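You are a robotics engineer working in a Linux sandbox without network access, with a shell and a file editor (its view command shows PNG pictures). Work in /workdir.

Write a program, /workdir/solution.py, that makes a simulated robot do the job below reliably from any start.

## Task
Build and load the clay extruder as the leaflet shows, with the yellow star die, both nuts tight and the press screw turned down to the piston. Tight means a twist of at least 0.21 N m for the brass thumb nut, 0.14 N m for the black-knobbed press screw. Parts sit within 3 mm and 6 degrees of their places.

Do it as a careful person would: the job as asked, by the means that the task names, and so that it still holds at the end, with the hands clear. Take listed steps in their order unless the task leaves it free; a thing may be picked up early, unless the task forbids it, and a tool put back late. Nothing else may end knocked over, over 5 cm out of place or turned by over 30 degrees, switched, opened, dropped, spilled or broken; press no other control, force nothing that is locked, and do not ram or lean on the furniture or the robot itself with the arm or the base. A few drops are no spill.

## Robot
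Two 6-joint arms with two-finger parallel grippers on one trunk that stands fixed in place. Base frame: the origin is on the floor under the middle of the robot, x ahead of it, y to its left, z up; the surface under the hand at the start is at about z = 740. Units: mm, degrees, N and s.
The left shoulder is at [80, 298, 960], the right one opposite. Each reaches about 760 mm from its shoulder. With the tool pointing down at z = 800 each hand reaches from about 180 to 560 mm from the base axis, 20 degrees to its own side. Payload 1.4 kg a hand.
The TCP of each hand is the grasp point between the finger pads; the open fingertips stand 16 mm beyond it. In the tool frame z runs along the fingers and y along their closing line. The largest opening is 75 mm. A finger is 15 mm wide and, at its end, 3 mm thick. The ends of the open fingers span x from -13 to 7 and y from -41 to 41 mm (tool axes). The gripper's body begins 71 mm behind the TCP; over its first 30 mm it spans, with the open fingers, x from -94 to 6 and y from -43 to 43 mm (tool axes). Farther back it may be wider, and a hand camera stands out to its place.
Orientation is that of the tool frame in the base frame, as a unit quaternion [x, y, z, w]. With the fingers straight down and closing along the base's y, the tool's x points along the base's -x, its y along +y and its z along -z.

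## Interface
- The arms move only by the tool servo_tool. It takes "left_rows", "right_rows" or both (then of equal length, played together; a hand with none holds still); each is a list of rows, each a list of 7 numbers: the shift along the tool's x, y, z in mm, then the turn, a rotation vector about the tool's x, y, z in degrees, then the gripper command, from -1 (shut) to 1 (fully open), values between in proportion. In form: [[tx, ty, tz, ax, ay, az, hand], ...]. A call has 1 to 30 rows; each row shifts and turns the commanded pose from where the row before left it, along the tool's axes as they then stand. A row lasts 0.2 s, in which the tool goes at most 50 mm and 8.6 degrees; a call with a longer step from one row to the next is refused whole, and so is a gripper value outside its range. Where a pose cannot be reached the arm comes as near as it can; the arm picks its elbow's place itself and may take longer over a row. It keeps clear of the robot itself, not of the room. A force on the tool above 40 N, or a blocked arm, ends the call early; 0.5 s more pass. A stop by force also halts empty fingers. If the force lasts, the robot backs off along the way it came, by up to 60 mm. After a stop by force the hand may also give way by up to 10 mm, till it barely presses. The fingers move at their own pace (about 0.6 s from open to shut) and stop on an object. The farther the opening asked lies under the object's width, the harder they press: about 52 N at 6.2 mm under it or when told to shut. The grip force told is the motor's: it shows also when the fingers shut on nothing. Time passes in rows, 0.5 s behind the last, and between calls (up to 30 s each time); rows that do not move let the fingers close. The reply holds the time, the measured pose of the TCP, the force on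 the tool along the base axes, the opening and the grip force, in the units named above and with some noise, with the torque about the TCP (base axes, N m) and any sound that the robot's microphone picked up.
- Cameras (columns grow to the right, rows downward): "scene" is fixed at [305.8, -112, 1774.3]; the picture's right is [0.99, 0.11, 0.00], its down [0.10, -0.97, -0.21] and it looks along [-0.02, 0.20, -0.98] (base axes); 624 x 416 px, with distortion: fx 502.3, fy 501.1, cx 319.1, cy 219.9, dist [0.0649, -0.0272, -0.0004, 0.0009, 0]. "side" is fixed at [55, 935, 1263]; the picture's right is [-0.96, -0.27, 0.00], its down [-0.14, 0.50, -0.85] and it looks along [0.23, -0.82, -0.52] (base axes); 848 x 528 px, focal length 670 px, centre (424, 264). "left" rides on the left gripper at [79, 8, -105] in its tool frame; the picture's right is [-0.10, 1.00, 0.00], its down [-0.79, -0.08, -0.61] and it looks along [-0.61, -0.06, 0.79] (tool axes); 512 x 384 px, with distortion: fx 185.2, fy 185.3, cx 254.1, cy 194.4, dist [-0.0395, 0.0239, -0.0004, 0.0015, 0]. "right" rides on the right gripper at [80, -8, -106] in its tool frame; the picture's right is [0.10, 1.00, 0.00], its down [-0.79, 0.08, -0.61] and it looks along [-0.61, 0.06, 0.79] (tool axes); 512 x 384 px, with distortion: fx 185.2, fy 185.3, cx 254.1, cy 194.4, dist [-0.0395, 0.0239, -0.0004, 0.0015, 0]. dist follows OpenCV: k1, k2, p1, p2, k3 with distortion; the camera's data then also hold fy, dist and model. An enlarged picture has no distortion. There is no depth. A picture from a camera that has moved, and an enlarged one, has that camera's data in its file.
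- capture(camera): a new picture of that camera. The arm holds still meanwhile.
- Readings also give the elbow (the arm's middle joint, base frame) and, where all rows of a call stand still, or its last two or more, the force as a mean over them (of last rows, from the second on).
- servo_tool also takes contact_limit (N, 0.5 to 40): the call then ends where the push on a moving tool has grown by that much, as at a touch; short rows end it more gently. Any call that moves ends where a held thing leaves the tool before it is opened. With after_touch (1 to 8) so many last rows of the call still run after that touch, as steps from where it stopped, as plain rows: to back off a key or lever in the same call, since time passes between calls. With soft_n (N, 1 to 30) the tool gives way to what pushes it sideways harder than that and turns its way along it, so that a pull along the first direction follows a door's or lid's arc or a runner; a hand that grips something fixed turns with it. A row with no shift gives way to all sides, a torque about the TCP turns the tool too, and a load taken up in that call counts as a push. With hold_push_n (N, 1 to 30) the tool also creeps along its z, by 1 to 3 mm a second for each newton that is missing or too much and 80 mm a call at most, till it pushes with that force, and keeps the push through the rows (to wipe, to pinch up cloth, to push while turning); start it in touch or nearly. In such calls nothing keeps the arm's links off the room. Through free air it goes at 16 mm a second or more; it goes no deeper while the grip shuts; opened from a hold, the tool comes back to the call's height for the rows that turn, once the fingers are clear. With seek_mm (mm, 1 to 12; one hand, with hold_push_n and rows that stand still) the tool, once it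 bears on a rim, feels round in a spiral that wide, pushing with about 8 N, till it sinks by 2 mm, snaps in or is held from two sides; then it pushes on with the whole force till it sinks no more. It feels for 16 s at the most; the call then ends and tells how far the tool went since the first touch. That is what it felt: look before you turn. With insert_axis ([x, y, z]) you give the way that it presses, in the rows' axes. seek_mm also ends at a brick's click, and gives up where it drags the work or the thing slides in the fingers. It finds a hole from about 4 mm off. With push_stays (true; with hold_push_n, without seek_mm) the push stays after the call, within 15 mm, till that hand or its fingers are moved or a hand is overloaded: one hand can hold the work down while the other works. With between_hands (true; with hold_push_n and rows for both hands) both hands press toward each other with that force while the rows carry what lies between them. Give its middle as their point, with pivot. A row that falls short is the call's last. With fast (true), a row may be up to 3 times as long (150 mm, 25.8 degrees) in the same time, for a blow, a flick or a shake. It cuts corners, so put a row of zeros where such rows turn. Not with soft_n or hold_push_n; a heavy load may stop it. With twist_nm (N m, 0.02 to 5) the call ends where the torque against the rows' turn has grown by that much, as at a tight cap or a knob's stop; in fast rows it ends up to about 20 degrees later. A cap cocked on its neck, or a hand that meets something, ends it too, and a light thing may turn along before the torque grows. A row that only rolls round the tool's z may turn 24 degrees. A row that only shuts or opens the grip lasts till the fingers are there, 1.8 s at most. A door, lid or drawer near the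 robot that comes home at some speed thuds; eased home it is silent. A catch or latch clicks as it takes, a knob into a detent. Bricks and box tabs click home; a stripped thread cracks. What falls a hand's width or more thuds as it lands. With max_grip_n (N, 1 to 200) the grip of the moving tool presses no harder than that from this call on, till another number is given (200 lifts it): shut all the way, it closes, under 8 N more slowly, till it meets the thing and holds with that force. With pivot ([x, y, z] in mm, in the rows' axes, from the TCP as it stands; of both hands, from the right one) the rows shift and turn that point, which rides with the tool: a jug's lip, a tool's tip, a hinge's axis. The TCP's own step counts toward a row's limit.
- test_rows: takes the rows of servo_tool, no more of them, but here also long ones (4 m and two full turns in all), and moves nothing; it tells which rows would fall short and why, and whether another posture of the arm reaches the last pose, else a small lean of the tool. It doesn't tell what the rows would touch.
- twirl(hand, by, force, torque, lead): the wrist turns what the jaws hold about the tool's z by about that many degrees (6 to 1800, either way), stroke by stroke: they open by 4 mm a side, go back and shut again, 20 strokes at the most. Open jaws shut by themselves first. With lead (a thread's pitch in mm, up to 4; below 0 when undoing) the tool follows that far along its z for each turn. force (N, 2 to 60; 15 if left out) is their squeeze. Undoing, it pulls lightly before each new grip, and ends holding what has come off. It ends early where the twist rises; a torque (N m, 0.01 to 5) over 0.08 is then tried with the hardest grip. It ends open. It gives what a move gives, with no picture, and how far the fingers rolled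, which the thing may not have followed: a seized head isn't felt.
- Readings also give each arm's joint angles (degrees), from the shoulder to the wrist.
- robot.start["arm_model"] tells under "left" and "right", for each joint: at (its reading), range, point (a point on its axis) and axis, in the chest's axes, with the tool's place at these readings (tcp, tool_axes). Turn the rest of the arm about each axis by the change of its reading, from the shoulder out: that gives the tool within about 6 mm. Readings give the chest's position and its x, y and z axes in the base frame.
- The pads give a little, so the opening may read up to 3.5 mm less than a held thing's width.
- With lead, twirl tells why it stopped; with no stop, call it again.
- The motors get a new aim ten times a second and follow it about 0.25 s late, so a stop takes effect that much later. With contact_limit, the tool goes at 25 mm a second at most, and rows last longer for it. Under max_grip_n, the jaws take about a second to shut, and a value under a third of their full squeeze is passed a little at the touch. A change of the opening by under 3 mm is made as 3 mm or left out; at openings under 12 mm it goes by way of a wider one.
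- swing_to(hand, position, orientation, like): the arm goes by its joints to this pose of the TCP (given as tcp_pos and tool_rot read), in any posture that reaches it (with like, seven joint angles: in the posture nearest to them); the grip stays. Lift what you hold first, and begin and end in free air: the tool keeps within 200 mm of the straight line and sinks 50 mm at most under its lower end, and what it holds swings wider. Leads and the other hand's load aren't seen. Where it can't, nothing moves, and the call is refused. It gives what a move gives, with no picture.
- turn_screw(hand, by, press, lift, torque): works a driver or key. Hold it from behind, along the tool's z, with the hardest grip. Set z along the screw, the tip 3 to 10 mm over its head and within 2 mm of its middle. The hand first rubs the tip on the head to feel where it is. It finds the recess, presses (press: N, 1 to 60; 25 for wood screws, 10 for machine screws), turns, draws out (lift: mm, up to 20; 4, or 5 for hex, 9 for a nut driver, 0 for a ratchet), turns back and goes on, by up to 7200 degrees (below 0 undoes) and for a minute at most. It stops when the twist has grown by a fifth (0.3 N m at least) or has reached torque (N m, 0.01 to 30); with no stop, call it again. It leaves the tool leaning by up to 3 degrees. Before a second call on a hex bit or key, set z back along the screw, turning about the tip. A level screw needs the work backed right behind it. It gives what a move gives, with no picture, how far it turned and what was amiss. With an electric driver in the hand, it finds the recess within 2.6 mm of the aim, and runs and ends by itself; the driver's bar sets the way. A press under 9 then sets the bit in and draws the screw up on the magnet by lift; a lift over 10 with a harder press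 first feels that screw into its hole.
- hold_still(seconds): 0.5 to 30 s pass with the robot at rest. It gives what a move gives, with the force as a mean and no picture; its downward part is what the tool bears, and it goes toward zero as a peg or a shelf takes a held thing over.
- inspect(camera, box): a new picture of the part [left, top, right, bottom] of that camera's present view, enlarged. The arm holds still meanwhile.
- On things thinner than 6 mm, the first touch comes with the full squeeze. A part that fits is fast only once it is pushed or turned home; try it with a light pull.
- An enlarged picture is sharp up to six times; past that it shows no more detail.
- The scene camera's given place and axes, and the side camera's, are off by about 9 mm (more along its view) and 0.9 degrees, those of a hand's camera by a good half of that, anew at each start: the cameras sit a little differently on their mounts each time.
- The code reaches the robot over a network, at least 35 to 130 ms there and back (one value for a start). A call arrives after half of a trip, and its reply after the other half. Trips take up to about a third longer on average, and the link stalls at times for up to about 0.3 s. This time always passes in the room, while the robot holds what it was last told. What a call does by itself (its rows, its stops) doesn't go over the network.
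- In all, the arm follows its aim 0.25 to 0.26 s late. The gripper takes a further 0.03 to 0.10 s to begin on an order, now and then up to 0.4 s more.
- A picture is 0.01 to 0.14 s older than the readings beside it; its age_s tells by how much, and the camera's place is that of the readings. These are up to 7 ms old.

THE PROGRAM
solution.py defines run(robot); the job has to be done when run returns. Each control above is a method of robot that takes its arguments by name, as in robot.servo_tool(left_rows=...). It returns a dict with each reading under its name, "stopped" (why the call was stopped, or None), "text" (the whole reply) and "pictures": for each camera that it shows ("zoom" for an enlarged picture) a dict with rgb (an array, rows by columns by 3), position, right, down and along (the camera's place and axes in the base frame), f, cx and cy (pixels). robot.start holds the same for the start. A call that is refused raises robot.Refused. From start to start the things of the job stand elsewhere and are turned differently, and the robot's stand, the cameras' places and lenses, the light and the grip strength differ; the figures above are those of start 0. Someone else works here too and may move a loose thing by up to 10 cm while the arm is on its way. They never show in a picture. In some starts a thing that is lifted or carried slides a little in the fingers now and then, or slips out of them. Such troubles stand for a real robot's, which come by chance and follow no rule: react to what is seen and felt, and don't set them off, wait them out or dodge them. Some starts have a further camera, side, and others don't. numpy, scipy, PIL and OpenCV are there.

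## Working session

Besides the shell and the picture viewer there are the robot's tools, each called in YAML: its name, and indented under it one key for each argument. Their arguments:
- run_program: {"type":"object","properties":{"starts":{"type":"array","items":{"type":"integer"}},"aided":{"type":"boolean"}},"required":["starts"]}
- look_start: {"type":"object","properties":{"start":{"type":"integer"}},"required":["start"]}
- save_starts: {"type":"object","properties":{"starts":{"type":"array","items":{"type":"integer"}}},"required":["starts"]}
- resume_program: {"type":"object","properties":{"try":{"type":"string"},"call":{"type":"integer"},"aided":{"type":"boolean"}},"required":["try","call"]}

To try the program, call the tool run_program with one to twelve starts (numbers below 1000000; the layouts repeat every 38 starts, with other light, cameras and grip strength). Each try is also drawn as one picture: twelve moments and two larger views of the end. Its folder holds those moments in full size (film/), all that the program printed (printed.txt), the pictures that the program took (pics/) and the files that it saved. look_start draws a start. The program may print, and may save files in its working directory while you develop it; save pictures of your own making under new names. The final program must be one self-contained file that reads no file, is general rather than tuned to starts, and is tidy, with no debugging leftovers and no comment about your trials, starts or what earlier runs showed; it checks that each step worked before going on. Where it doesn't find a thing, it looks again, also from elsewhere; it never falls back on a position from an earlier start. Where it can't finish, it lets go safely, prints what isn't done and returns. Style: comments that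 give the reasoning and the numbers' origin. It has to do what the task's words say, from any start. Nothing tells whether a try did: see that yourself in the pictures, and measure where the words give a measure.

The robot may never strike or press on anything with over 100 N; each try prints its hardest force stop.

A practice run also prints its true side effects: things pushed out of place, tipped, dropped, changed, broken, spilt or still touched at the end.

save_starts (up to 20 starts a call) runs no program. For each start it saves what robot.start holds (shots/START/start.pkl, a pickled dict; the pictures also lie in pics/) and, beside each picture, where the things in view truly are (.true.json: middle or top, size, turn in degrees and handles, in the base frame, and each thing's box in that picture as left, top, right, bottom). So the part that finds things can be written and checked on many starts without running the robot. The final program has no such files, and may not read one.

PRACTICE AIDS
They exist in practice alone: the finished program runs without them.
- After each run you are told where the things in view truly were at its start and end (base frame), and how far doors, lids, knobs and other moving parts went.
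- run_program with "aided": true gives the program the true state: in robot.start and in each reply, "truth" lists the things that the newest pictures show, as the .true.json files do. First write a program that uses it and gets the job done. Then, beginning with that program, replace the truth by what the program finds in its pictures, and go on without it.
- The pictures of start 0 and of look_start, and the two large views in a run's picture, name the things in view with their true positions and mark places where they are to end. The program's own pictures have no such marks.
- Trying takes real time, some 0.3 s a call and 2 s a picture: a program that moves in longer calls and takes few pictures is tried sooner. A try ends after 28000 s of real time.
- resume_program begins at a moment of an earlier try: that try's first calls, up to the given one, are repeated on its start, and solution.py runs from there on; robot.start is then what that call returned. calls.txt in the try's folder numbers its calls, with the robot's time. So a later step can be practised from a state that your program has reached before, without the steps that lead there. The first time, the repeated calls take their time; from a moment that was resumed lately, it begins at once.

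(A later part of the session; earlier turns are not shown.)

```bash
cd /workdir; cat src/50_parts.py src/60_plan.py
```

```text
# ------------------------------------------------------------------ the parts

class Kind:
    """A kind of part: its shape, which has its origin in the middle of its foot, and how to grip it.

    The fingers close along y, on one of the widths in holds. Their tips reach down to one of
    the heights given with it, which leave the part's lower end free for what it goes into.
    The part looks the same in so many turns about its axis as alike says. Side is its
    lean when tipped over, and spin how much a turn about its axis shows in a picture.
    """

    def __init__(self, name, shape, colour, weight, holds, alike=24, two_ended=False,
                 squeeze=200, offsets=(0,), side=90, centre=None, spin=.1):
        self.name, self.shape, self.colour, self.weight, self.squeeze = name, shape, colour, weight, squeeze
        self.width, self.round, self.two_ended = max(holds), alike == 24, two_ended
        self.turns, self.side, self.spin = np.array([Rz(360 / alike * k) for k in range(alike)]), Rx(side), spin
        self.head = (shape.solids[0].low + shape.solids[0].high) / 2    # the middle of its bulk
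        self.centre = self.head if centre is None else np.array([0, 0, centre])     # of its mass
        grips = []
        for (width, tips), tilt, x in product(holds.items(), np.arange(-120, 121, 7.5), offsets):
            # A tilt lets a corner of the fingertips dip lower.
            corner = np.radians(min(abs(tilt), 45))
            dip = (FINGER_Z[-1] - PADS[2]) * np.cos(corner) + FINGER_FRONT * np.sin(corner)
            for rank, tip in enumerate(tips):
                tool = shift(x, 0, tip + dip) @ Ry(-tilt) @ DOWN @ shift(z=-PADS[2])
                hand = hand_balls(round(width) + 6)
                if (shape.distance(apply(tool, hand[:, :3])) - hand[:, 3]).min() > 2.2:
                    grips.append((tool, width, ((tilt - 5) / 30) ** 2 + rank + abs(x) / (2 if self.round else 20)))
        self.grips, self.widths, self.grip_costs = map(np.array, zip(*grips))

    @cached_property
    def lies(self):
        """Ways in which the part may lie, some 20 degrees apart."""
        yaws = [0] if self.round else range(0, 360 // len(self.turns), 20)
        flat = [np.eye(4)] if self.two_ended else [np.eye(4), Rx(180)]
        return ([Rz(yaw) @ T for T in flat for yaw in yaws]
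                + [Rz(yaw) @ self.side for yaw in range(0, 180 if self.two_ended else 360, 22)])

    def lies_like(self, place):
        """The ways of lying that could be mistaken for this one from afar."""
        axes = pose(place[:3, :3])
        ways = [axes] if self.two_ended else [axes, axes @ Rx(180)]
        return ways + [T for T in self.lies if self.round and lean(T) % 180 < 1 and norm(T[2] - axes[2]) > .1]

    @cached_property
    def inside(self):
        """Points all through the part's bulk."""
        bulk = self.shape.solids[0]
        points = np.random.default_rng(0).uniform(bulk.low, bulk.high, (300, 3))
        return points[np.all([bulk.distance(points) < -1, *(h.distance(points) > 1 for h in self.shape.holes)], 0)]

    def flipped(self, place):
        """The place with the part's bulk turned end for end."""
        return place @ shift(z=2 * self.head[2]) @ Rx(180)

    def alike(self, place):
        """All poses that come to the same as this one. Those of a tipped round part begin with its y level."""
        ends = [T for T in (place, self.flipped(place)) if lean(T) < 135] if self.two_ended else [place]
        if self.round and 8 < lean(place) < 172:
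            ends = [T @ Rz(np.degrees(np.arctan2(-T[2, 1], -T[2, 0]))) for T in ends]
        return np.vstack([T @ self.turns for T in ends])


# A colour is a list of ranges of the three numbers in Survey.colours, measured in all kinds of
# light. Glare bleaches brass and clay, the piston's top is glossy, and steel mirrors anything.
ANY = [((-9, -9, -9), (9, 9, 9))]
PALE, DULL = [((-.15, -.15, -.22), (.17, .15, 9))], [((-.15, -.15, -9), (.17, .15, .1))]
BLACK = [((-.15, -.15, -9), (.25, .15, -.47))]
YELLOW, RED = [((-.12, -9, -.15), (.14, -.04, 9))], [((.12, -.18, -.5), (9, .15, 9))]
BRASS = [((-.1, -9, -9), (.45, -.45, 9)), ((-.1, -9, .17), (.15, .03, 9))]
TERRACOTTA = [((.28, -.55, -.7), (.8, -.12, 9)), ((.1, -.55, .14), (.8, -.12, 9))]

TILE = Kind("white tile", tile_shape(), PALE, 1, {50: (4.5,)}, alike=4, two_ended=True)
HOLDER = Kind("die holder", holder_shape(), PALE, 2.3, {58: (2.2,)}, alike=2, offsets=range(-44, 21, 4))
DIE = Kind("yellow star die", puck_shape(23, 13, 1, 1), YELLOW, .4, {46: (6.2,)}, two_ended=True)
BARREL = Kind("barrel", barrel_shape(), ANY, 1.5, {55: (35, 44)})
SLUG = Kind("clay slug", puck_shape(19, 40, 2.4, 2.7), TERRACOTTA, 1, {38: (24,)}, two_ended=True, squeeze=15)
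PISTON = Kind("piston", puck_shape(19.3, 24, 1.3, 1.4), DULL, .4, {38.6: (13.5,)}, two_ended=True)
SPACER = Kind("spacer", spacer_shape(), ANY, .9, {15.6: (48, 57)}, two_ended=True, offsets=(0, 3, -3))
YOKE = Kind("yoke", yoke_shape(), RED, 4, {36: (2,)}, alike=2, offsets=(0, -20, 20))
NUT = Kind("thumb nut", nut_shape(), BRASS, .7, {29: (5, 2, -1)})
SCREW = Kind("press screw", screw_shape(), BLACK, .8, {44: (57, 54), 11: (32, 25)}, side=74, centre=42, spin=18)

# The leaflet's steps. The heights follow from the parts' sizes: where a part's foot
# meets what it goes into or onto, where it is let go, and where it ends.
# Some go into a part that has play of its own, which is then measured, too.
Step = namedtuple("Step", "kind spot entry release seat into", defaults=[None])
STEPS = (Step(TILE, shift(), 12, 10, 10),
         Step(HOLDER, Rz(90), ROD_TOP, 42, 42),
         Step(DIE, shift(), 54, 50, 50, HOLDER),
         Step(BARREL, shift(), 63, 54, 54, DIE),
         Step(SLUG, shift(), 114, 92.5, 63, BARREL),
         Step(PISTON, shift(), 114, 103, 103, BARREL),
         *(Step(SPACER, shift(y=y), ROD_TOP, 54, 54) for y in RODS),
         Step(YOKE, Rz(90), ROD_TOP, 128, 128),
         *(Step(NUT, shift(y=y), ROD_TOP, 146.5, 138) for y in RODS),
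         Step(SCREW, shift(), 143, 141, 127, YOKE))


class Part(Thing):
    def __init__(self, kind, place):
        super().__init__(kind.shape, place)
        self.kind = kind


def floor_under(points, stand):
    """The height of the table, the board or the stand's plate under each point."""
    floor = TABLE
    for box, at in ((BOARD, np.eye(4)), (STAND.solids[0], stand.place)):
        off = abs((points - apply(at, (box.low + box.high) / 2)) @ at[:3, :2]) - (box.high - box.low)[:2] / 2
        inside = -np.maximum(off[..., 0], off[..., 1])
        # A step counts in full from 2.5 mm inside, since a part may lean against its side.
        floor = floor + (box.high[2] - box.low[2]) * np.clip(inside / 2.5, 0, 1)
    return floor


def settled(kind, place, stand):
    """The place after the part has tipped about its centre of mass till it can sink no further."""
    centre = apply(place, kind.centre)
    axes = place[:3, :3]
    tips = np.array([(0, 0, 0, x, y, 0) for x in (0, -1, 1) for y in (0, -1, 1)])
    for size in (4, 1, .25):
        for _ in range(12):
            tried = twist(size * tips)[:, :3, :3] @ axes
            skin = (kind.shape.skin[::2] - kind.centre) @ tried.transpose(0, 2, 1) + centre
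            lifts = (floor_under(skin, stand) - skin[..., 2]).max(1)
            best = (lifts + .001 * norm(tips)).argmin()
            axes = tried[best]
            if best == 0:
                break
    return pose(axes, centre - axes @ kind.centre + (0, 0, lifts[best]))


def uneven(kind, place, stand):
    """Whether a part that lies about there may reach across a step of the floor."""
    skin = apply(place, kind.shape.skin[::5])
    return np.ptp(floor_under(skin + np.array([(4, 4, 0), (-4, -4, 0)])[:, None], stand)) > 1


def evidence(found):
    """Chance alone puts a quarter of the edge points on a step. Few things lie upside down."""
    return (found.score - .25) * found.count * (.8 if lean(found.pose) > 135 else 1)


def locate(sight, kind, spot, lies, stand, on_top=True, tries=200, keep=3):
    """Fits a part that is seen toward the spot, lying in one of the given ways.

    The spot is the middle of the part's bulk or, if on_top and the part lies flat, of its top.
    """
    shape, eye, to_camera = kind.shape, sight.camera[:3, 3], inv(sight.camera)

    def lay(place, point, through):
        """Slides the point along its line of sight till the part rests."""
        height = through[2]
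        for _ in range(3):
            aim = eye + (through - eye) * (eye[2] - height) / (eye[2] - through[2])
            place = settled(kind, shift(*aim - apply(place, point)) @ place, stand)
            height = apply(place, point)[2]
        return place

    def doubt(place, along, yaw):
        tilt = 3 if lean(place) % 180 > 1 and uneven(kind, place, stand) else 1
        level = inv(place) @ shift(*apply(place, kind.head))
        cov = carried(spread(along, along, tilt / 3, tilt, tilt, yaw), level) + spread(.05, .05)
        if kind.round:
            cov[5], cov[:, 5], cov[5, 5] = 0, 0, kind.spin ** 2
        return cov

    def search(place, slack):
        cov = doubt(place, slack, 9)
        if kind is SPACER and on_top and lean(place) > 45:     # a lying tube's spot may be either end
            cov[2, 2] += 25 ** 2
        merit, found = sight.search(shape, to_camera @ place, cov, tries=tries)
        return merit, sight.camera @ found

    def best(pairs, count):
        return [place for _, place in sorted(pairs, key=lambda pair: -pair[0])[:count]]

    tops = [(on_top and lean(T) % 180 < 1) * T[2, :3] * (shape.solids[0].high - kind.head)[2] for T in lies]
    places = best([search(lay(T, kind.head + top, spot), 4) for T, top in zip(lies, tops)], keep)
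    # Near a step, a few mm decide whether the part lies level or tips over it.
    tipped = []
    for place in places:
        head, known = apply(place, kind.head), [place]
        for offset in ((6, 6, 0), (-6, -6, 0), (6, -6, 0), (-6, 6, 0)) if uneven(kind, place, stand) else ():
            other = settled(kind, shift(*offset) @ place, stand)
            if all(norm(other[:3, 2] - T[:3, 2]) > .12 for T in known):
                known.append(other)
                tipped.append(search(other, 5))
    fits = []
    for place in places + best(tipped, keep):
        guess = lay(place, kind.head, apply(place, kind.head))
        guess = guess if norm(guess[:3, 2] - place[:3, 2]) < .2 else place
        fits.append(sight.find(shape, guess, doubt(guess, 2, 5), wide=not on_top))
    return max(fits, key=evidence)


# ------------------------------------------------------------------- planning

HOVER = 45      # the hand waits this far above a grip, which leaves the fingertips above any part


def gap(arm, q, things, width=None, held=None, enough=30):
    """The room round the arm, and the thing in its hand (tool's frame), at these readings."""
    frames = arm.model.shoulder @ links(q + arm.model.zero)
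    balls = arm_balls(frames, arm.width if width is None else width)
    if held:
        skin = apply(frames[6] @ held.place, held.shape.skin)
        balls = np.vstack([balls, np.c_[skin, np.zeros(len(skin))]])
    return clearance(balls, things, enough)


def strain(q):
    """A cost for postures near the joints' ends, with a stretched elbow or a bent wrist."""
    cost = (np.maximum(15 - room(q), 0) / 6) ** 2 + (q[..., 4] / 45) ** 2 + (q[..., 5] / 120) ** 2
    return np.where(room(q) > 4, cost + (np.minimum(q[..., 2] + 30, 0) / 20) ** 2, np.inf)


class Site:
    """All ways in which one arm can hold a part at a place and lift it straight up by rise.

    Costs start as those of the posture alone; the slow test for room is added
    only for the grips that come into question.
    """

    def __init__(self, arm, kind, place, rise, things, free=False, play=None):
        self.arm, self.kind, self.place, self.rise, self.things = arm, kind, place, rise, things
        self.widths = kind.widths + (play or (3 if free else 7))
        self.tools = kind.alike(place)[None] @ kind.grips[:, None]
        self.low, self.high = (arm.rough_joints(shift(z=z) @ self.tools) for z in (0, rise))
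        self.costs = (strain(self.low) + strain(self.high)) / 2
        if not free:   # on the table, the hand's back or its camera would strike it beyond 50 degrees
            self.costs[self.tools[..., 2, 2] > -np.cos(np.radians(60))] = np.inf
        self.tested = np.zeros(self.costs.shape, bool)

    def test(self, grip, k):
        low, width = self.low[grip, k], self.widths[grip]
        least = 10
        if gap(self.arm, low, [GROUND], width) < 1:
            least = 0
        for share in np.linspace(0, 1, 2 + int(self.rise / 35)):
            if least > 1:
                q = self.arm.rough_joints(shift(z=share * self.rise) @ self.tools[grip, k])
                least = min(least, gap(self.arm, q, self.things, width, enough=10))
        self.costs[grip, k] += ((10 - least) / 4) ** 2 if least > 1 else np.inf
        self.tested[grip, k] = True


Leg = namedtuple("Leg", "cost arm grip start end")


def best_leg(start, end, limit=np.inf):
    """The cheapest grip that serves at both sites, or None if none costs less than the limit."""
    while True:
        totals = start.kind.grip_costs + start.costs.min(1) + end.costs.min(1)
        grip = totals.argmin()
        if totals[grip] >= limit:
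            return None
        ends = [(site, site.costs[grip].argmin()) for site in (start, end)]
        untested = [(site, k) for site, k in ends if not site.tested[grip, k]]
        if not untested:
            return Leg(totals[grip], start.arm, grip, *(site.tools[grip, k] for site, k in ends))
        untested[0][0].test(grip, untested[0][1])


def best_stroke(site, grips, steps):
    """The grip and first heading with which the arm most easily turns a part by steps of 15 degrees."""
    runs = (np.arange(24)[:, None] - np.arange(steps + 1)) % 24
    while True:
        totals = site.kind.grip_costs[grips, None] + 2 * site.costs[grips][:, runs].mean(-1)
        row, first = np.unravel_index(totals.argmin(), totals.shape)
        if totals[row, first] == np.inf:
            return None
        untested = [k for k in runs[first] if not site.tested[grips[row], k]]
        if not untested:
            return totals[row, first], grips[row], 15 * first
        site.test(grips[row], untested[0])


def free_path(arm, goal, things, held=None, margin=20):
    """Waypoints to the goal that keep the margin, or near the ends what room the ends have."""
    ends = np.array([arm.q, goal])
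    gaps = np.array([gap(arm, q, things, held=held) for q in ends])

    def clear(a, b):
        line = np.linspace(a, b, int(abs(b - a).max() / 1.5) + 2)
        for q in line[np.random.default_rng(0).permutation(len(line))]:
            needed = min(margin, (gaps - 2 + .7 * abs(q - ends).max(1)).min())
            if gap(arm, q, things, held=held, enough=margin) < needed:
                return False
        return True

    if clear(*ends):
        return [goal]
    # Leaning the upper arm back and raising the forearm takes the hand up and in.
    lifts = [size * np.array(way) for size in (0, 4, 8, 13, 20, 30, 45)
             for way in ((0, -1, 0, 1, 0, 0), (0, -1, 1, 0, 0, 0), (0, -.3, -.7, 1, 0, 0), (0, -1, 0, 0, 0, 0))][3:]
    vias = [[q + lift for lift in lifts if room(q + lift) > 1 and clear(q, q + lift)] for q in ends]
    pairs = [(a, b) for a in vias[0] for b in vias[1]]
    for a, b in sorted(pairs, key=lambda pair: norm(pair - ends).sum()):
        if clear(a, b):
            return [a, b, goal]
    raise Setback("no free way was found")
```

```bash
cd /workdir; cat src/70_scene.py; cat dev/t_common.py dev/t_aided.py dev/t_exp3.py dev/tsv.py dev/tplan.py dev/sv.py dev/off.py build.py
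```

```text
# ------------------------------------------------------------ the scene camera

def top_view(view, camera, height, low, high, step):
    """The picture redrawn on a level plane; rows run along x and columns along y."""
    x, y = np.meshgrid(np.arange(low[0], high[0], step), np.arange(low[1], high[1], step), indexing="ij")
    pixels = view.project(apply(inv(camera), np.stack([x, y, 0 * x + height], -1)))
    return view.sample(view.rgb, pixels), view.shows(pixels)


def find_bench(robot):
    """The scene camera's pose and the robot's base frame, both in the stand's frame."""
    view = zoom(robot, "scene")
    given = camera_place(robot.start["pictures"]["scene"])
    height = 740 - TABLE    # the task gives the table's height
    image, _ = top_view(view, given, height, (100, -700), (900, 700), 4)
    hue, saturation, _ = cv2.split(cv2.cvtColor(image, cv2.COLOR_RGB2HSV))
    wood = ((hue > 6) & (hue < 23) & (saturation > 45)).astype(np.uint8)
    wood = cv2.morphologyEx(wood, cv2.MORPH_OPEN, np.ones((7, 7)))
    outlines = cv2.findContours(wood, cv2.RETR_EXTERNAL, cv2.CHAIN_APPROX_SIMPLE)[0]
    if not outlines:
        raise Setback("the board is not in view")
    corners = cv2.boxPoints(cv2.minAreaRect(max(outlines, key=cv2.contourArea)))[:, ::-1] * 4 + (100, -700)
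    across = min(corners[1] - corners[0], corners[2] - corners[1], key=norm)
    fits = []
    for flip in (0, 180):
        stand = shift(*corners.mean(0), height) @ Rz(np.degrees(np.arctan2(*across[::-1])) + flip) @ shift(45)
        sight = Sight([view], inv(stand) @ given, spread(9, .9), [])    # the task's figures
        fits.append((sight.find(BENCH, np.eye(4), spread(8, 12, 5, .1, .1, 1), wide=True), stand))
    found, stand = max(fits, key=lambda pair: pair[0].score)
    if found.score < .35:
        raise Setback("the stand is not in view")
    base = inv(found.pose) @ inv(stand)
    level = shift(*base[:2, 3], -height) @ Rz(heading(base))
    middle = apply(inv(base), (0, 0, 0))
    return base @ given, shift(*-apply(level, middle)[:2]) @ level


def within(colours, ranges):
    return np.any([((colours > low) & (colours < high)).all(-1) for low, high in ranges], 0)


class Survey:
    """The bench as the scene camera shows it in enlarged tiles, joined into one top view."""

    LOW, HIGH, STEP, LEVEL = np.array([-225, -555]), np.array([320, 555]), 1.5, 8
    WOOD = (.19, -.27, 0)       # the board's colour in white light

    def __init__(self, views, camera, stand):
        self.views, self.camera, self.stand = views, camera, stand
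        drawn = [top_view(v, camera, self.LEVEL, self.LOW, self.HIGH, self.STEP) for v in views]
        whole, self.shown = drawn[0]
        self.image, glare = whole.astype(np.float32), whole.max(2) > 250
        for tile, shown in drawn[1:]:       # each tile has its own exposure
            if shown.any():
                self.image[shown] = tile[shown] * np.median((whole[shown, 1] + 1.) / (tile[shown, 1] + 1.))
                glare[shown] = tile[shown].max(1) > 250
        cells = np.indices(self.shown.shape).transpose(1, 2, 0)
        self.points = np.dstack([self.LOW + self.STEP * cells, np.full(self.shown.shape, self.LEVEL)])
        self.board = ((self.points > BOARD.low) & (self.points < BOARD.high))[..., :2].all(-1)
        # A colour is the logarithms of red over green, of blue over green and of the brightness.
        logs = np.log(self.image + 8)
        colours = np.dstack([logs[..., ::2] - logs[..., 1:2], logs.max(2)])
        self.colours = colours - np.median(colours[self.board & self.shown], 0) + self.WOOD
        self.colours[glare, 2] = 1
        self.spots = self.find_rings() + self.find_darkest()

    def mask(self, colour):
        return within(self.colours, colour) & self.shown

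    def blobs(self, mask, least):
        """The outlines of those patches of the mask that are at least so long."""
        mask = cv2.morphologyEx(mask.astype(np.uint8), cv2.MORPH_OPEN, np.ones((3, 3)))
        outlines = cv2.findContours(mask, cv2.RETR_EXTERNAL, cv2.CHAIN_APPROX_NONE)[0]
        return [self.points[o[:, 0, 1], o[:, 0, 0]] for o in sorted(outlines, key=cv2.contourArea, reverse=True)
                if min(cv2.minAreaRect(o)[1]) * self.STEP > 20 and max(cv2.minAreaRect(o)[1]) * self.STEP > least]

    def find_rings(self):
        """Places that are ringed by an outline of a part's size."""
        tone = np.sqrt(cv2.GaussianBlur(self.image, (0, 0), .7) + 10)
        gx, gy = (cv2.Sobel(tone, cv2.CV_32F, *d) / 4 for d in ((1, 0), (0, 1)))
        share = self.shown / ((gx * gx + gy * gy).sum(2) + .6)
        even, odd = (gx * gx - gy * gy).sum(2) * share, 2 * (gx * gy).sum(2) * share
        v, u = np.mgrid[-26:27, -26:27]
        angle, ringed = 2 * np.arctan2(v, u), 0
        for radius in (8, 14, 19, 25):
            ring = np.exp(-.5 * ((np.hypot(u, v) * self.STEP - radius) / 3) ** 2)
            ring /= ring.sum()
            ringed = np.maximum(ringed, cv2.filter2D(even, -1, ring * np.cos(angle))
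                                + cv2.filter2D(odd, -1, ring * np.sin(angle)))
        peaks = (ringed == cv2.dilate(ringed, np.ones((15, 15)))) & (ringed > .24) & self.shown
        return list(self.points[peaks])

    def find_darkest(self):
        """The middles of the darkest patches that are as wide as the knob's edge."""
        dark = np.where(self.mask(DULL), -self.colours[..., 2], 0).astype(np.float32)
        dark = cv2.GaussianBlur(cv2.morphologyEx(dark, cv2.MORPH_OPEN, np.ones((6, 6))), (0, 0), 4)
        dark -= .5 * cv2.GaussianBlur(dark, (0, 0), 16)
        peaks = (dark == cv2.dilate(dark, np.ones((21, 21)))) & (dark > .2) & self.mask(BLACK)
        return list(self.points[peaks][np.argsort(-dark[peaks])[:8]])

    def along_sight(self, points, height):
        eye = self.camera[:3, 3]
        return eye + (points - eye) * (eye[2] - height) / (eye[2] - points[..., 2:])

    def claim(self, thing, lowest=TABLE, margin=1):
        """Drops the spots that a known thing accounts for."""
        heights = np.arange(lowest, apply(thing.place, thing.shape.corners)[:, 2].max() + 3, 3)[:, None]
        self.spots = [s for s in self.spots if thing.distance(self.along_sight(s, heights)).min() > margin]

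    def share(self, colour, points):
        """How many of the points show that colour."""
        cells = np.round((self.along_sight(points, self.LEVEL)[:, :2] - self.LOW) / self.STEP).astype(int)
        return within(self.colours[tuple(np.clip(cells, 0, np.array(self.shown.shape) - 1).T)], colour).mean()

    def sight(self, spot, hiders=()):
        seen = apply(inv(self.camera), spot)
        view = min(self.views[1:], key=lambda v: (abs(v.project(seen) - v.size / 2) - v.size / 2).max() / v.f)
        return Sight([view], self.camera, spread(.1, .02), hiders)

    def find_part(self, kind, spots, lies, hiders, others):
        """The likeliest fit of a part that lies in one of these ways, or None."""
        fits, a = [], np.arange(24) * np.pi / 12
        disc = kind.width * np.c_[np.cos(a), np.sin(a), 0 * a] * np.tile([.15, .3, .45], 8)[:, None]
        for spot in spots:
            if self.share(kind.colour, spot + disc) > .2:
                found = locate(self.sight(spot, hiders), kind, spot, lies, self.stand)
                inside = apply(found.pose, kind.inside)
                if self.share(kind.colour, inside) > .4 and all((t.distance(inside) < 0).mean() < .1 for t in others):
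                    fits.append(found)
        return max(fits, key=evidence, default=None)

    def find_parts(self, kinds, hiders):
        """Most parts stand upright and are found at once; the rest are sought in any position."""
        parts, left, all_spots = [], sorted(kinds, key=lambda kind: -kind.shape.reach), self.spots
        for upright, anywhere, enough in ((True, False, .55), (True, True, .6), (False, False, .33)):
            for kind in [k for k in left if k is not SCREW or not upright]:
                lies = [T for T in kind.lies if lean(T) < 1 or not upright]
                spots = all_spots if anywhere else self.spots
                found = self.find_part(kind, spots, lies, hiders, hiders + parts)
                if found and found.score > enough:
                    parts.append(Part(kind, found.pose))
                    self.claim(parts[-1])
                    left.remove(kind)
        return parts

    def find_clutter(self):
        """The leaflet, the dies of other colours, and a box round each heap of cloth."""
        clutter = []
        for points in self.blobs(self.mask([((-9, -9, -9), (9, -.16, 9))]) & ~self.board, 80):
            low, high = points.min(0), points.max(0)
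            clutter.append(Thing(Shape(Box(*(high - low)[:2] / 2 + 8, TABLE, 120, *(low + high)[:2] / 2))))
        for points in self.blobs(self.mask([((-9, -9, -.5), (-.17, 0, 9)), ((-9, .09, -.5), (-.07, 9, 9))]), 35):
            clutter.append(Thing(DIE.shape, shift(*points.mean(0)[:2])))
        for points in self.blobs(self.mask([((-.2, -.2, -.1), (.2, .2, 9))]) & ~self.board, 250)[:1]:
            foot = points[points[:, 0] < points[:, 0].min() + 80]
            guess = shift(foot[:, 0].min() + 20, foot[:, 1].min() / 2 + foot[:, 1].max() / 2, TABLE) @ LEAFLET_LEAN
            sight = Sight(self.views[:1], self.camera, spread(.1, .02), [])
            cov = carried(spread(15, 20, .5, .1, .5, 6), inv(LEAFLET_LEAN))
            clutter.append(Thing(LEAFLET, sight.find(LEAFLET, guess, cov, wide=True).pose))
        return clutter

# ======================================================= dev helpers
import pickle, time, os, sys, json, traceback
cv2.setNumThreads(1)
np.set_printoptions(precision=2, suppress=True, linewidth=200)
class Counted:
    def __init__(s, robot, n=0): s.r = robot; s.start = robot.start; s.n = n; s.t = 0; s.last = robot.start; s.Refused = robot.Refused; s.truth = robot.start.get('truth')
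    def __getattr__(s, k):
        f = getattr(s.r, k)
        def g(**a):
            out = f(**a); s.n += 1; s.t = out.get('time_s', s.t); s.last = out; s.truth = out.get('truth', s.truth)
            if 'sound' in out['text'].lower() or 'hear' in out['text'].lower(): say('SOUND', [l for l in out['text'].split('\n') if 'sound' in l.lower() or 'hear' in l.lower()])
            return out
        return g
ROB = [None]; T0 = time.time()
LOG = open('log.txt', 'w') if os.path.basename(os.getcwd())[:1].isdigit() else sys.stdout
def say(*a):
    r = ROB[0]
    print(f'[{r.n} {r.t:.0f}s {time.time() - T0:.0f}r]' if r else '', *[round(float(x), 2) if isinstance(x, float) else x for x in a], file=LOG, flush=True)
NFIT = [0]
_find = Sight.find
def overlay(sight, shape, T, but, text, guess=None):
    ims = []
    for v in sight.views:
        im = v.rgb[..., ::-1].copy()
        for X, col in ((guess, (255, 0, 255)), (T, (0, 255, 0))):
            if X is None: continue
            C = inv(sight.camera) @ X
            for u in v.project(apply(C, sight.visible(shape, C, but)[::1 if X is T else 3, :3])):
                if abs(u).max() < 5000: cv2.circle(im, tuple(np.round(u * 8).astype(int)), 7, col, -1, cv2.LINE_AA, 3)
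        ims.append(im)
    im = np.hstack(ims[-2:]); cv2.putText(im, text, (4, 18), 0, .6, (0, 255, 255), 2)
    return im
SAVEFITS = [True]
def find_dbg(self, shape, guess, cov, but=None, wide=False):
    f = _find(self, shape, guess, cov, but, wide)
    if ROB[0] and SAVEFITS[0]:
        os.makedirs('fits', exist_ok=True); NFIT[0] += 1
        name = 'bench' if shape is BENCH else 'stand' if shape is STAND else next((k.name.split()[-1] for k in globals().values() if isinstance(k, Kind) and k.shape is shape), 'other')
        cv2.imwrite(f'fits/{ROB[0].n:04d}_{NFIT[0]}_{name}.jpg', overlay(self, shape, f.pose, but, f'{ROB[0].n} {name} {f.score:.2f} n{f.count}', guess))
        if name not in ('bench',): pickle.dump(dict(n=ROB[0].n, nv=len(self.views), camera=self.camera, doubt=self.doubt, guess=guess, cov=cov, hid=[(h.shape.solids and [(type(s).__name__, vars(s)) for s in h.shape.solids], h.place) for h in self.hiders if h is not but], fit=tuple(f), name=name, views=[(cv2.imencode('.png', v.rgb)[1], v.f, v.centre) for v in self.views[-1:]]), open(f'fits/{ROB[0].n:04d}_{NFIT[0]}_{name}.pkl', 'wb'))
    return f
Sight.find = find_dbg
_learn = Calibration.learn
def learn_dbg(self, q, trail, camera, information):
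    if ROB[0]: say('  cam miss', untwist(inv(self.camera(q, trail)[0] @ inv(self.mount)) @ camera @ inv(self.mount)))
    _learn(self, q, trail, camera, information)
Calibration.learn = learn_dbg
class Pk(pickle.Pickler):
    def persistent_id(s, o):
        if isinstance(o, Counted): return 'robot'
        if isinstance(o, (Kind, Shape, Thing)):
            for k, v in globals().items():
                if v is o: return k
                if isinstance(v, (Kind, Thing)) and v.shape is o: return k + '.shape'
        if isinstance(o, type) and globals().get(o.__name__) is o: return o.__name__
class Upk(pickle.Unpickler):
    def persistent_load(s, k): return ROB[0] if k == 'robot' else eval(k)
def checkpoint(job, tag):
    with open(f'ck_{ROB[0].n}.pkl', 'wb') as f: Pk(f).dump((job, ROB[0].n, ROB[0].start))
    say('CHECKPOINT', tag)
def restore(robot):
    """resume: dev/resume.txt names the checkpoint file"""
    ROB[0] = Counted(robot)
    if robot.start.get('time_s', 1) == 0: return None
    job, n, start = Upk(open(open('/workdir/dev/resume.txt').read().strip(), 'rb')).load()
    ROB[0].n = n; ROB[0].start = start
    return job
NAMES = {'tile': TILE, 'holder': HOLDER, 'star': DIE, 'barrel': BARREL, 'slug': SLUG, 'piston': PISTON, 'spacer': SPACER, 'yoke': YOKE, 'nut': NUT, 'screw': SCREW}
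def record_survey(job):
    robot = job.robot
    robot.capture(camera='scene'); truth = list({(t['name'], tuple(t['centre'])): t for t in (robot.truth or []) + robot.start.get('truth', [])}.values()); views = [zoom(robot, 'scene')]
    for y in (-400, -200, 0, 200, 400):
        for x in (-120, 100):
            views.append(zoom(robot, 'scene', apply(inv(job.scene_camera), Shape(Box(120, 110, -12, 40, x, y)).corners), 1))
    pickle.dump(dict(views=[(cv2.imencode('.png', v.rgb)[1], v.f, v.centre) for v in views], camera=job.scene_camera, base=job.base, truth=truth), open('survey.pkl', 'wb'))
    return truth
def aided_parts(job, truth):
    S = np.mean([t['centre'] for t in truth if 'spacer' in t['name']], 0) - (55, 195, 37); job.S = S
    for t in truth:
        c = np.array(t['centre']) - S; kind = next((k for n, k in NAMES.items() if n in t['name']), None)
        if kind: job.loose.append(Part(kind, shift(*c) @ Rz(t['yaw']) @ Ry(t['tilt']) @ shift(z=-t['size'][2] / 2)))
        elif 'die' in t['name']: job.fixtures.append(Thing(DIE.shape, shift(*c[:2])))
        elif 'leaflet' in t['name']: job.fixtures.append(Thing(LEAFLET, shift(*c[:2], -12) @ Rz(t['yaw'] + 90) @ shift(-20) @ shift(-75) @ LEAFLET_LEAN)); say(t)
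def tell(job, name):
    for t in job.robot.truth or []:
        if name in t['name']: say('TRUTH', t['name'], np.array(t['centre']) - job.S, t['yaw'], t.get('tilt'))
_ch = Job.check_hand
def ch(self, arm):
    b = arm.held.place.copy(); _ch(self, arm); say('  hand', arm.width, untwist(arm.held.place @ inv(b)), 'foot', (arm.held.place - b)[:3, 3])
Job.check_hand = ch
_me = Job.measure
def me(self, arm, part):
    b = part.place.copy(); _me(self, arm, part); say('  measure', part.kind.name, (part.place - b)[:3, 3], lean(part.place))
Job.measure = me
_fs = Job.find_seat
def fs(self, arm, step):
    seat = _fs(self, arm, step); say('  seat', untwist(self.stand.place), 'off', (inv(self.stand.place @ step.spot) @ seat)[:2, 3]); return seat
Job.find_seat = fs
_pk = Job.pick
def pk(self, part, leg):
    arm = leg.arm; _pk(self, part, leg)
    if WEIGH:
        T = arm.tool; tr = []
        for dz in (25, 0):
            arm.follow([arm.joints(shift(z=dz) @ T)], 12); tr.append(-arm.trail - arm.lag.mean(0))
        b = arm.bend(arm.q, (0, 0, 1), part.middle); w = (1, 1, 1, .3, 0, 0)
        say('WEIGHT', part.kind.name, (b * w) @ np.mean(tr, 0) / ((b * w) @ b))
Job.pick = pk; WEIGH = False
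def run(robot):
    job = restore(robot); robot = ROB[0]
    if job is None:
        job = Job(robot); job.find_bench(); aided_parts(job, record_survey(job))
        for arm in job.arms[::-1]: job.calibrate(arm)
        checkpoint(job, 'cal')
    try:
      for step in STEPS[len(job.built) - 1:]:
        while True:
            part = [p for p in job.loose if p.kind is step.kind][0]; t = time.process_time()
            leg, place = job.route(part, step)
            say('ROUTE', step.kind.name, leg.arm.name, leg.cost, untwist(step.kind.grips[leg.grip] @ DOWN), None if place is None else untwist(place), time.process_time() - t)
            job.pick(part, leg)
            if place is None: job.insert(leg, step); break
            job.set_down(leg, place)
        tell(job, step.kind.name.split()[-1]); checkpoint(job, step.kind.name)
        if step.kind is NUT: break
    except Exception: say(traceback.format_exc())
exec(open('/workdir/dev/sv.py').read())
ims=[]; res={}
_fp=Survey.find_part
def fp(self,*a):
    f=_fp(self,*a)
    if f: SC[f.pose.tobytes()]=f.score
    return f
Survey.find_part=fp; SC={}
for s in map(int,sys.argv[1:]) if sys.argv[1:] else sorted(SURV):
    d=survey_data(s); t=time.process_time(); stand=Thing(STAND); S=Survey(d['views'],d['camera'],stand)
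    cl=S.find_clutter(); n0=len(S.spots)
    for c in cl+[Thing(Shape(BLOCK))]: S.claim(c)
    S.claim(stand,20); n1=len(S.spots); out=[]
    found=S.find_parts([st.kind for st in STEPS],[stand,Thing(Shape(BLOCK))])
    for p in found:
        k=p.kind; sc=SC[p.place.tobytes()]
        kk,c,tr=min([x for x in d['parts'] if x[0] is k],key=lambda x:norm(x[1]-p.middle))
        e=p.middle-c; tl=lean(p.place); dt=min(abs(tl-tr['tilt']),abs(180-tl-tr['tilt']) if k.two_ended or tr['tilt']>60 else 999)
        res.setdefault(k.name,[]).append(sc)
        if norm(e)>4 or dt>5 or sc<.45: out.append(f"{k.name} {sc:.2f} e{e.round()} tilt {tl:.0f}/{tr['tilt']}")
    print(s,n0,n1,len(S.spots),f'{time.process_time()-t:.1f}s clutter',len(cl),'parts',len(found),' | '.join(out),flush=True)
    pickle.dump(([(p.kind.name,p.place) for p in found],[(c.shape.solids[0].low,c.shape.solids[0].high,c.place) for c in cl]),open(f'/tmp/found{s}.pkl','wb'))
    im=np.clip(S.image[...,::-1],0,255).astype(np.uint8).copy(); eye=d['camera'][:3,3]
    def px(P): P=eye+(P-eye)*((eye[2]-8)/(eye[2]-P[:,2]))[:,None]; return ((P[:,:2]-S.LOW)/S.STEP)[:,::-1].round().astype(int)
    for p in found+cl:
        for u in px(apply(p.place,p.shape.skin if len(p.shape.skin) else p.shape.corners)): cv2.circle(im,tuple(u),0 if p in found else 1 if len(p.shape.skin) else 4,(0,255,0),-1)
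    for u in px(np.array(S.spots).reshape(-1,3)): cv2.circle(im,tuple(u),4,(255,0,255),-1)
    cv2.imwrite(f'/tmp/sv{s}.png',im)
print({k:(round(float(min(v)),2),round(float(np.median(v)),2)) for k,v in res.items()})
exec(open('/workdir/dev/sv.py').read())
print({k.name:len(k.grips) for k in NAMES.values()})
tmpl=sorted(glob.glob('/workdir/runs/024_start1/ck_*.pkl'))[-1]
def mkjob(s):
    job=load(tmpl); d=survey_data(s); parts,cl=pickle.load(open(f'/tmp/found{s}.pkl','rb')); job.base=d['base']
    for arm in job.arms:
        arm.model.given_shoulder=job.base@SHOULDERS[arm.name]; arm.model.values=arm.model.USUAL.copy(); arm.model.update()
    job.loose=[Part(next(k for k in NAMES.values() if k.name==n),P) for n,P in parts]
    job.fixtures=[Thing(Shape(BLOCK)),Thing(PLATFORM,job.base)]+[Thing(Shape(Box(*(h-l)[:2]/2,l[2],h[2],*(h+l)[:2]/2)) if h[0]!=23 else DIE.shape,P) for l,h,P in cl]
    return job
if __name__=='__main__':
  for s in map(int,sys.argv[1:]) if sys.argv[1:] else sorted(SURV):
    job=mkjob(s); out=[]
    for step in STEPS:
        part=[p for p in job.loose if p.kind is step.kind][0]; k=part.kind
        for n in range(4):
            t=time.process_time()
            try: leg,place=job.route(part,step)
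            except Setback as e: out.append(f'{k.name} FAIL {time.process_time()-t:.0f}s'); break
            t=time.process_time()-t; g=untwist(k.grips[leg.grip]@DOWN)
            if place is not None or n or leg.cost>10 or t>2: out.append(f"{k.name.split()[-1]} {leg.arm.name[0]} c{leg.cost:.0f} w{k.widths[leg.grip]:.0f} t{-g[4]:.0f}"+('' if place is None else f' ->{place[:2,3].round()} l{lean(place):.0f}')+f' {t:.0f}s')
            if place is None: break
            part.place=place
        job.loose.remove(part); part.place=step.spot@shift(z=step.seat); job.built.append(part)
    print(s,(-job.base[:2,3]).round(),' | '.join(out),flush=True)
exec(open('/workdir/dev/off.py').read())
import glob
def mkview(t): 
    png,f,c=t; return View(dict(rgb=cv2.imdecode(png,1),f=f,cx=c[0]+.5,cy=c[1]+.5))
SURV={int(f.split('start')[1].split('/')[0]):f for f in sorted(glob.glob('/workdir/runs/0*/survey.pkl'))}
def survey_data(s):
    d=pickle.load(open(SURV[s],'rb')); d['views']=[mkview(v) for v in d['views']]
    S=np.mean([t['centre'] for t in d['truth'] if 'spacer' in t['name']],0)-(55,195,37)
    d['S']=S; d['parts']=[(k,np.array(t['centre'])-S,t) for t in d['truth'] for n,k in NAMES.items() if n in t['name']]
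    return d
def close_data(s):
    out=[]
    for c in pickle.load(open(SURV[s].replace('survey','close'),'rb')):
        out.append((c['name'],c['middle'],Sight([mkview(c['views'][0])],c['camera'],c['doubt'],[Thing(finger_shape(round(c['width'])),c['tool'])])))
    return out
import sys;sys.path.insert(0,'/workdir/dev');sys.path.insert(0,'/workdir')
exec(open('/workdir/dev/ext.py').read());exec(open('/workdir/dev/t_common.py').read());exec(open('/workdir/dev/t_aided.py').read())
from mont import mont
def load(f): return Upk(open(f,'rb')).load()[0]
"""build.py [tail.py]: joins src/*.py into dev/ext.py; solution.py = that plus an optional dev tail"""
import glob,sys
src=''.join(open(f).read() for f in sorted(glob.glob('/workdir/src/*.py'))).rstrip()+'\n'
open('/workdir/dev/ext.py','w').write(src)
if len(sys.argv)>1 and sys.argv[1]=='final':open('/workdir/solution.py','w').write(src)
elif len(sys.argv)>1:open('/workdir/solution.py','w').write(src+'\n\n'+''.join(open('/workdir/dev/'+t).read() for t in sys.argv[1:]))
```

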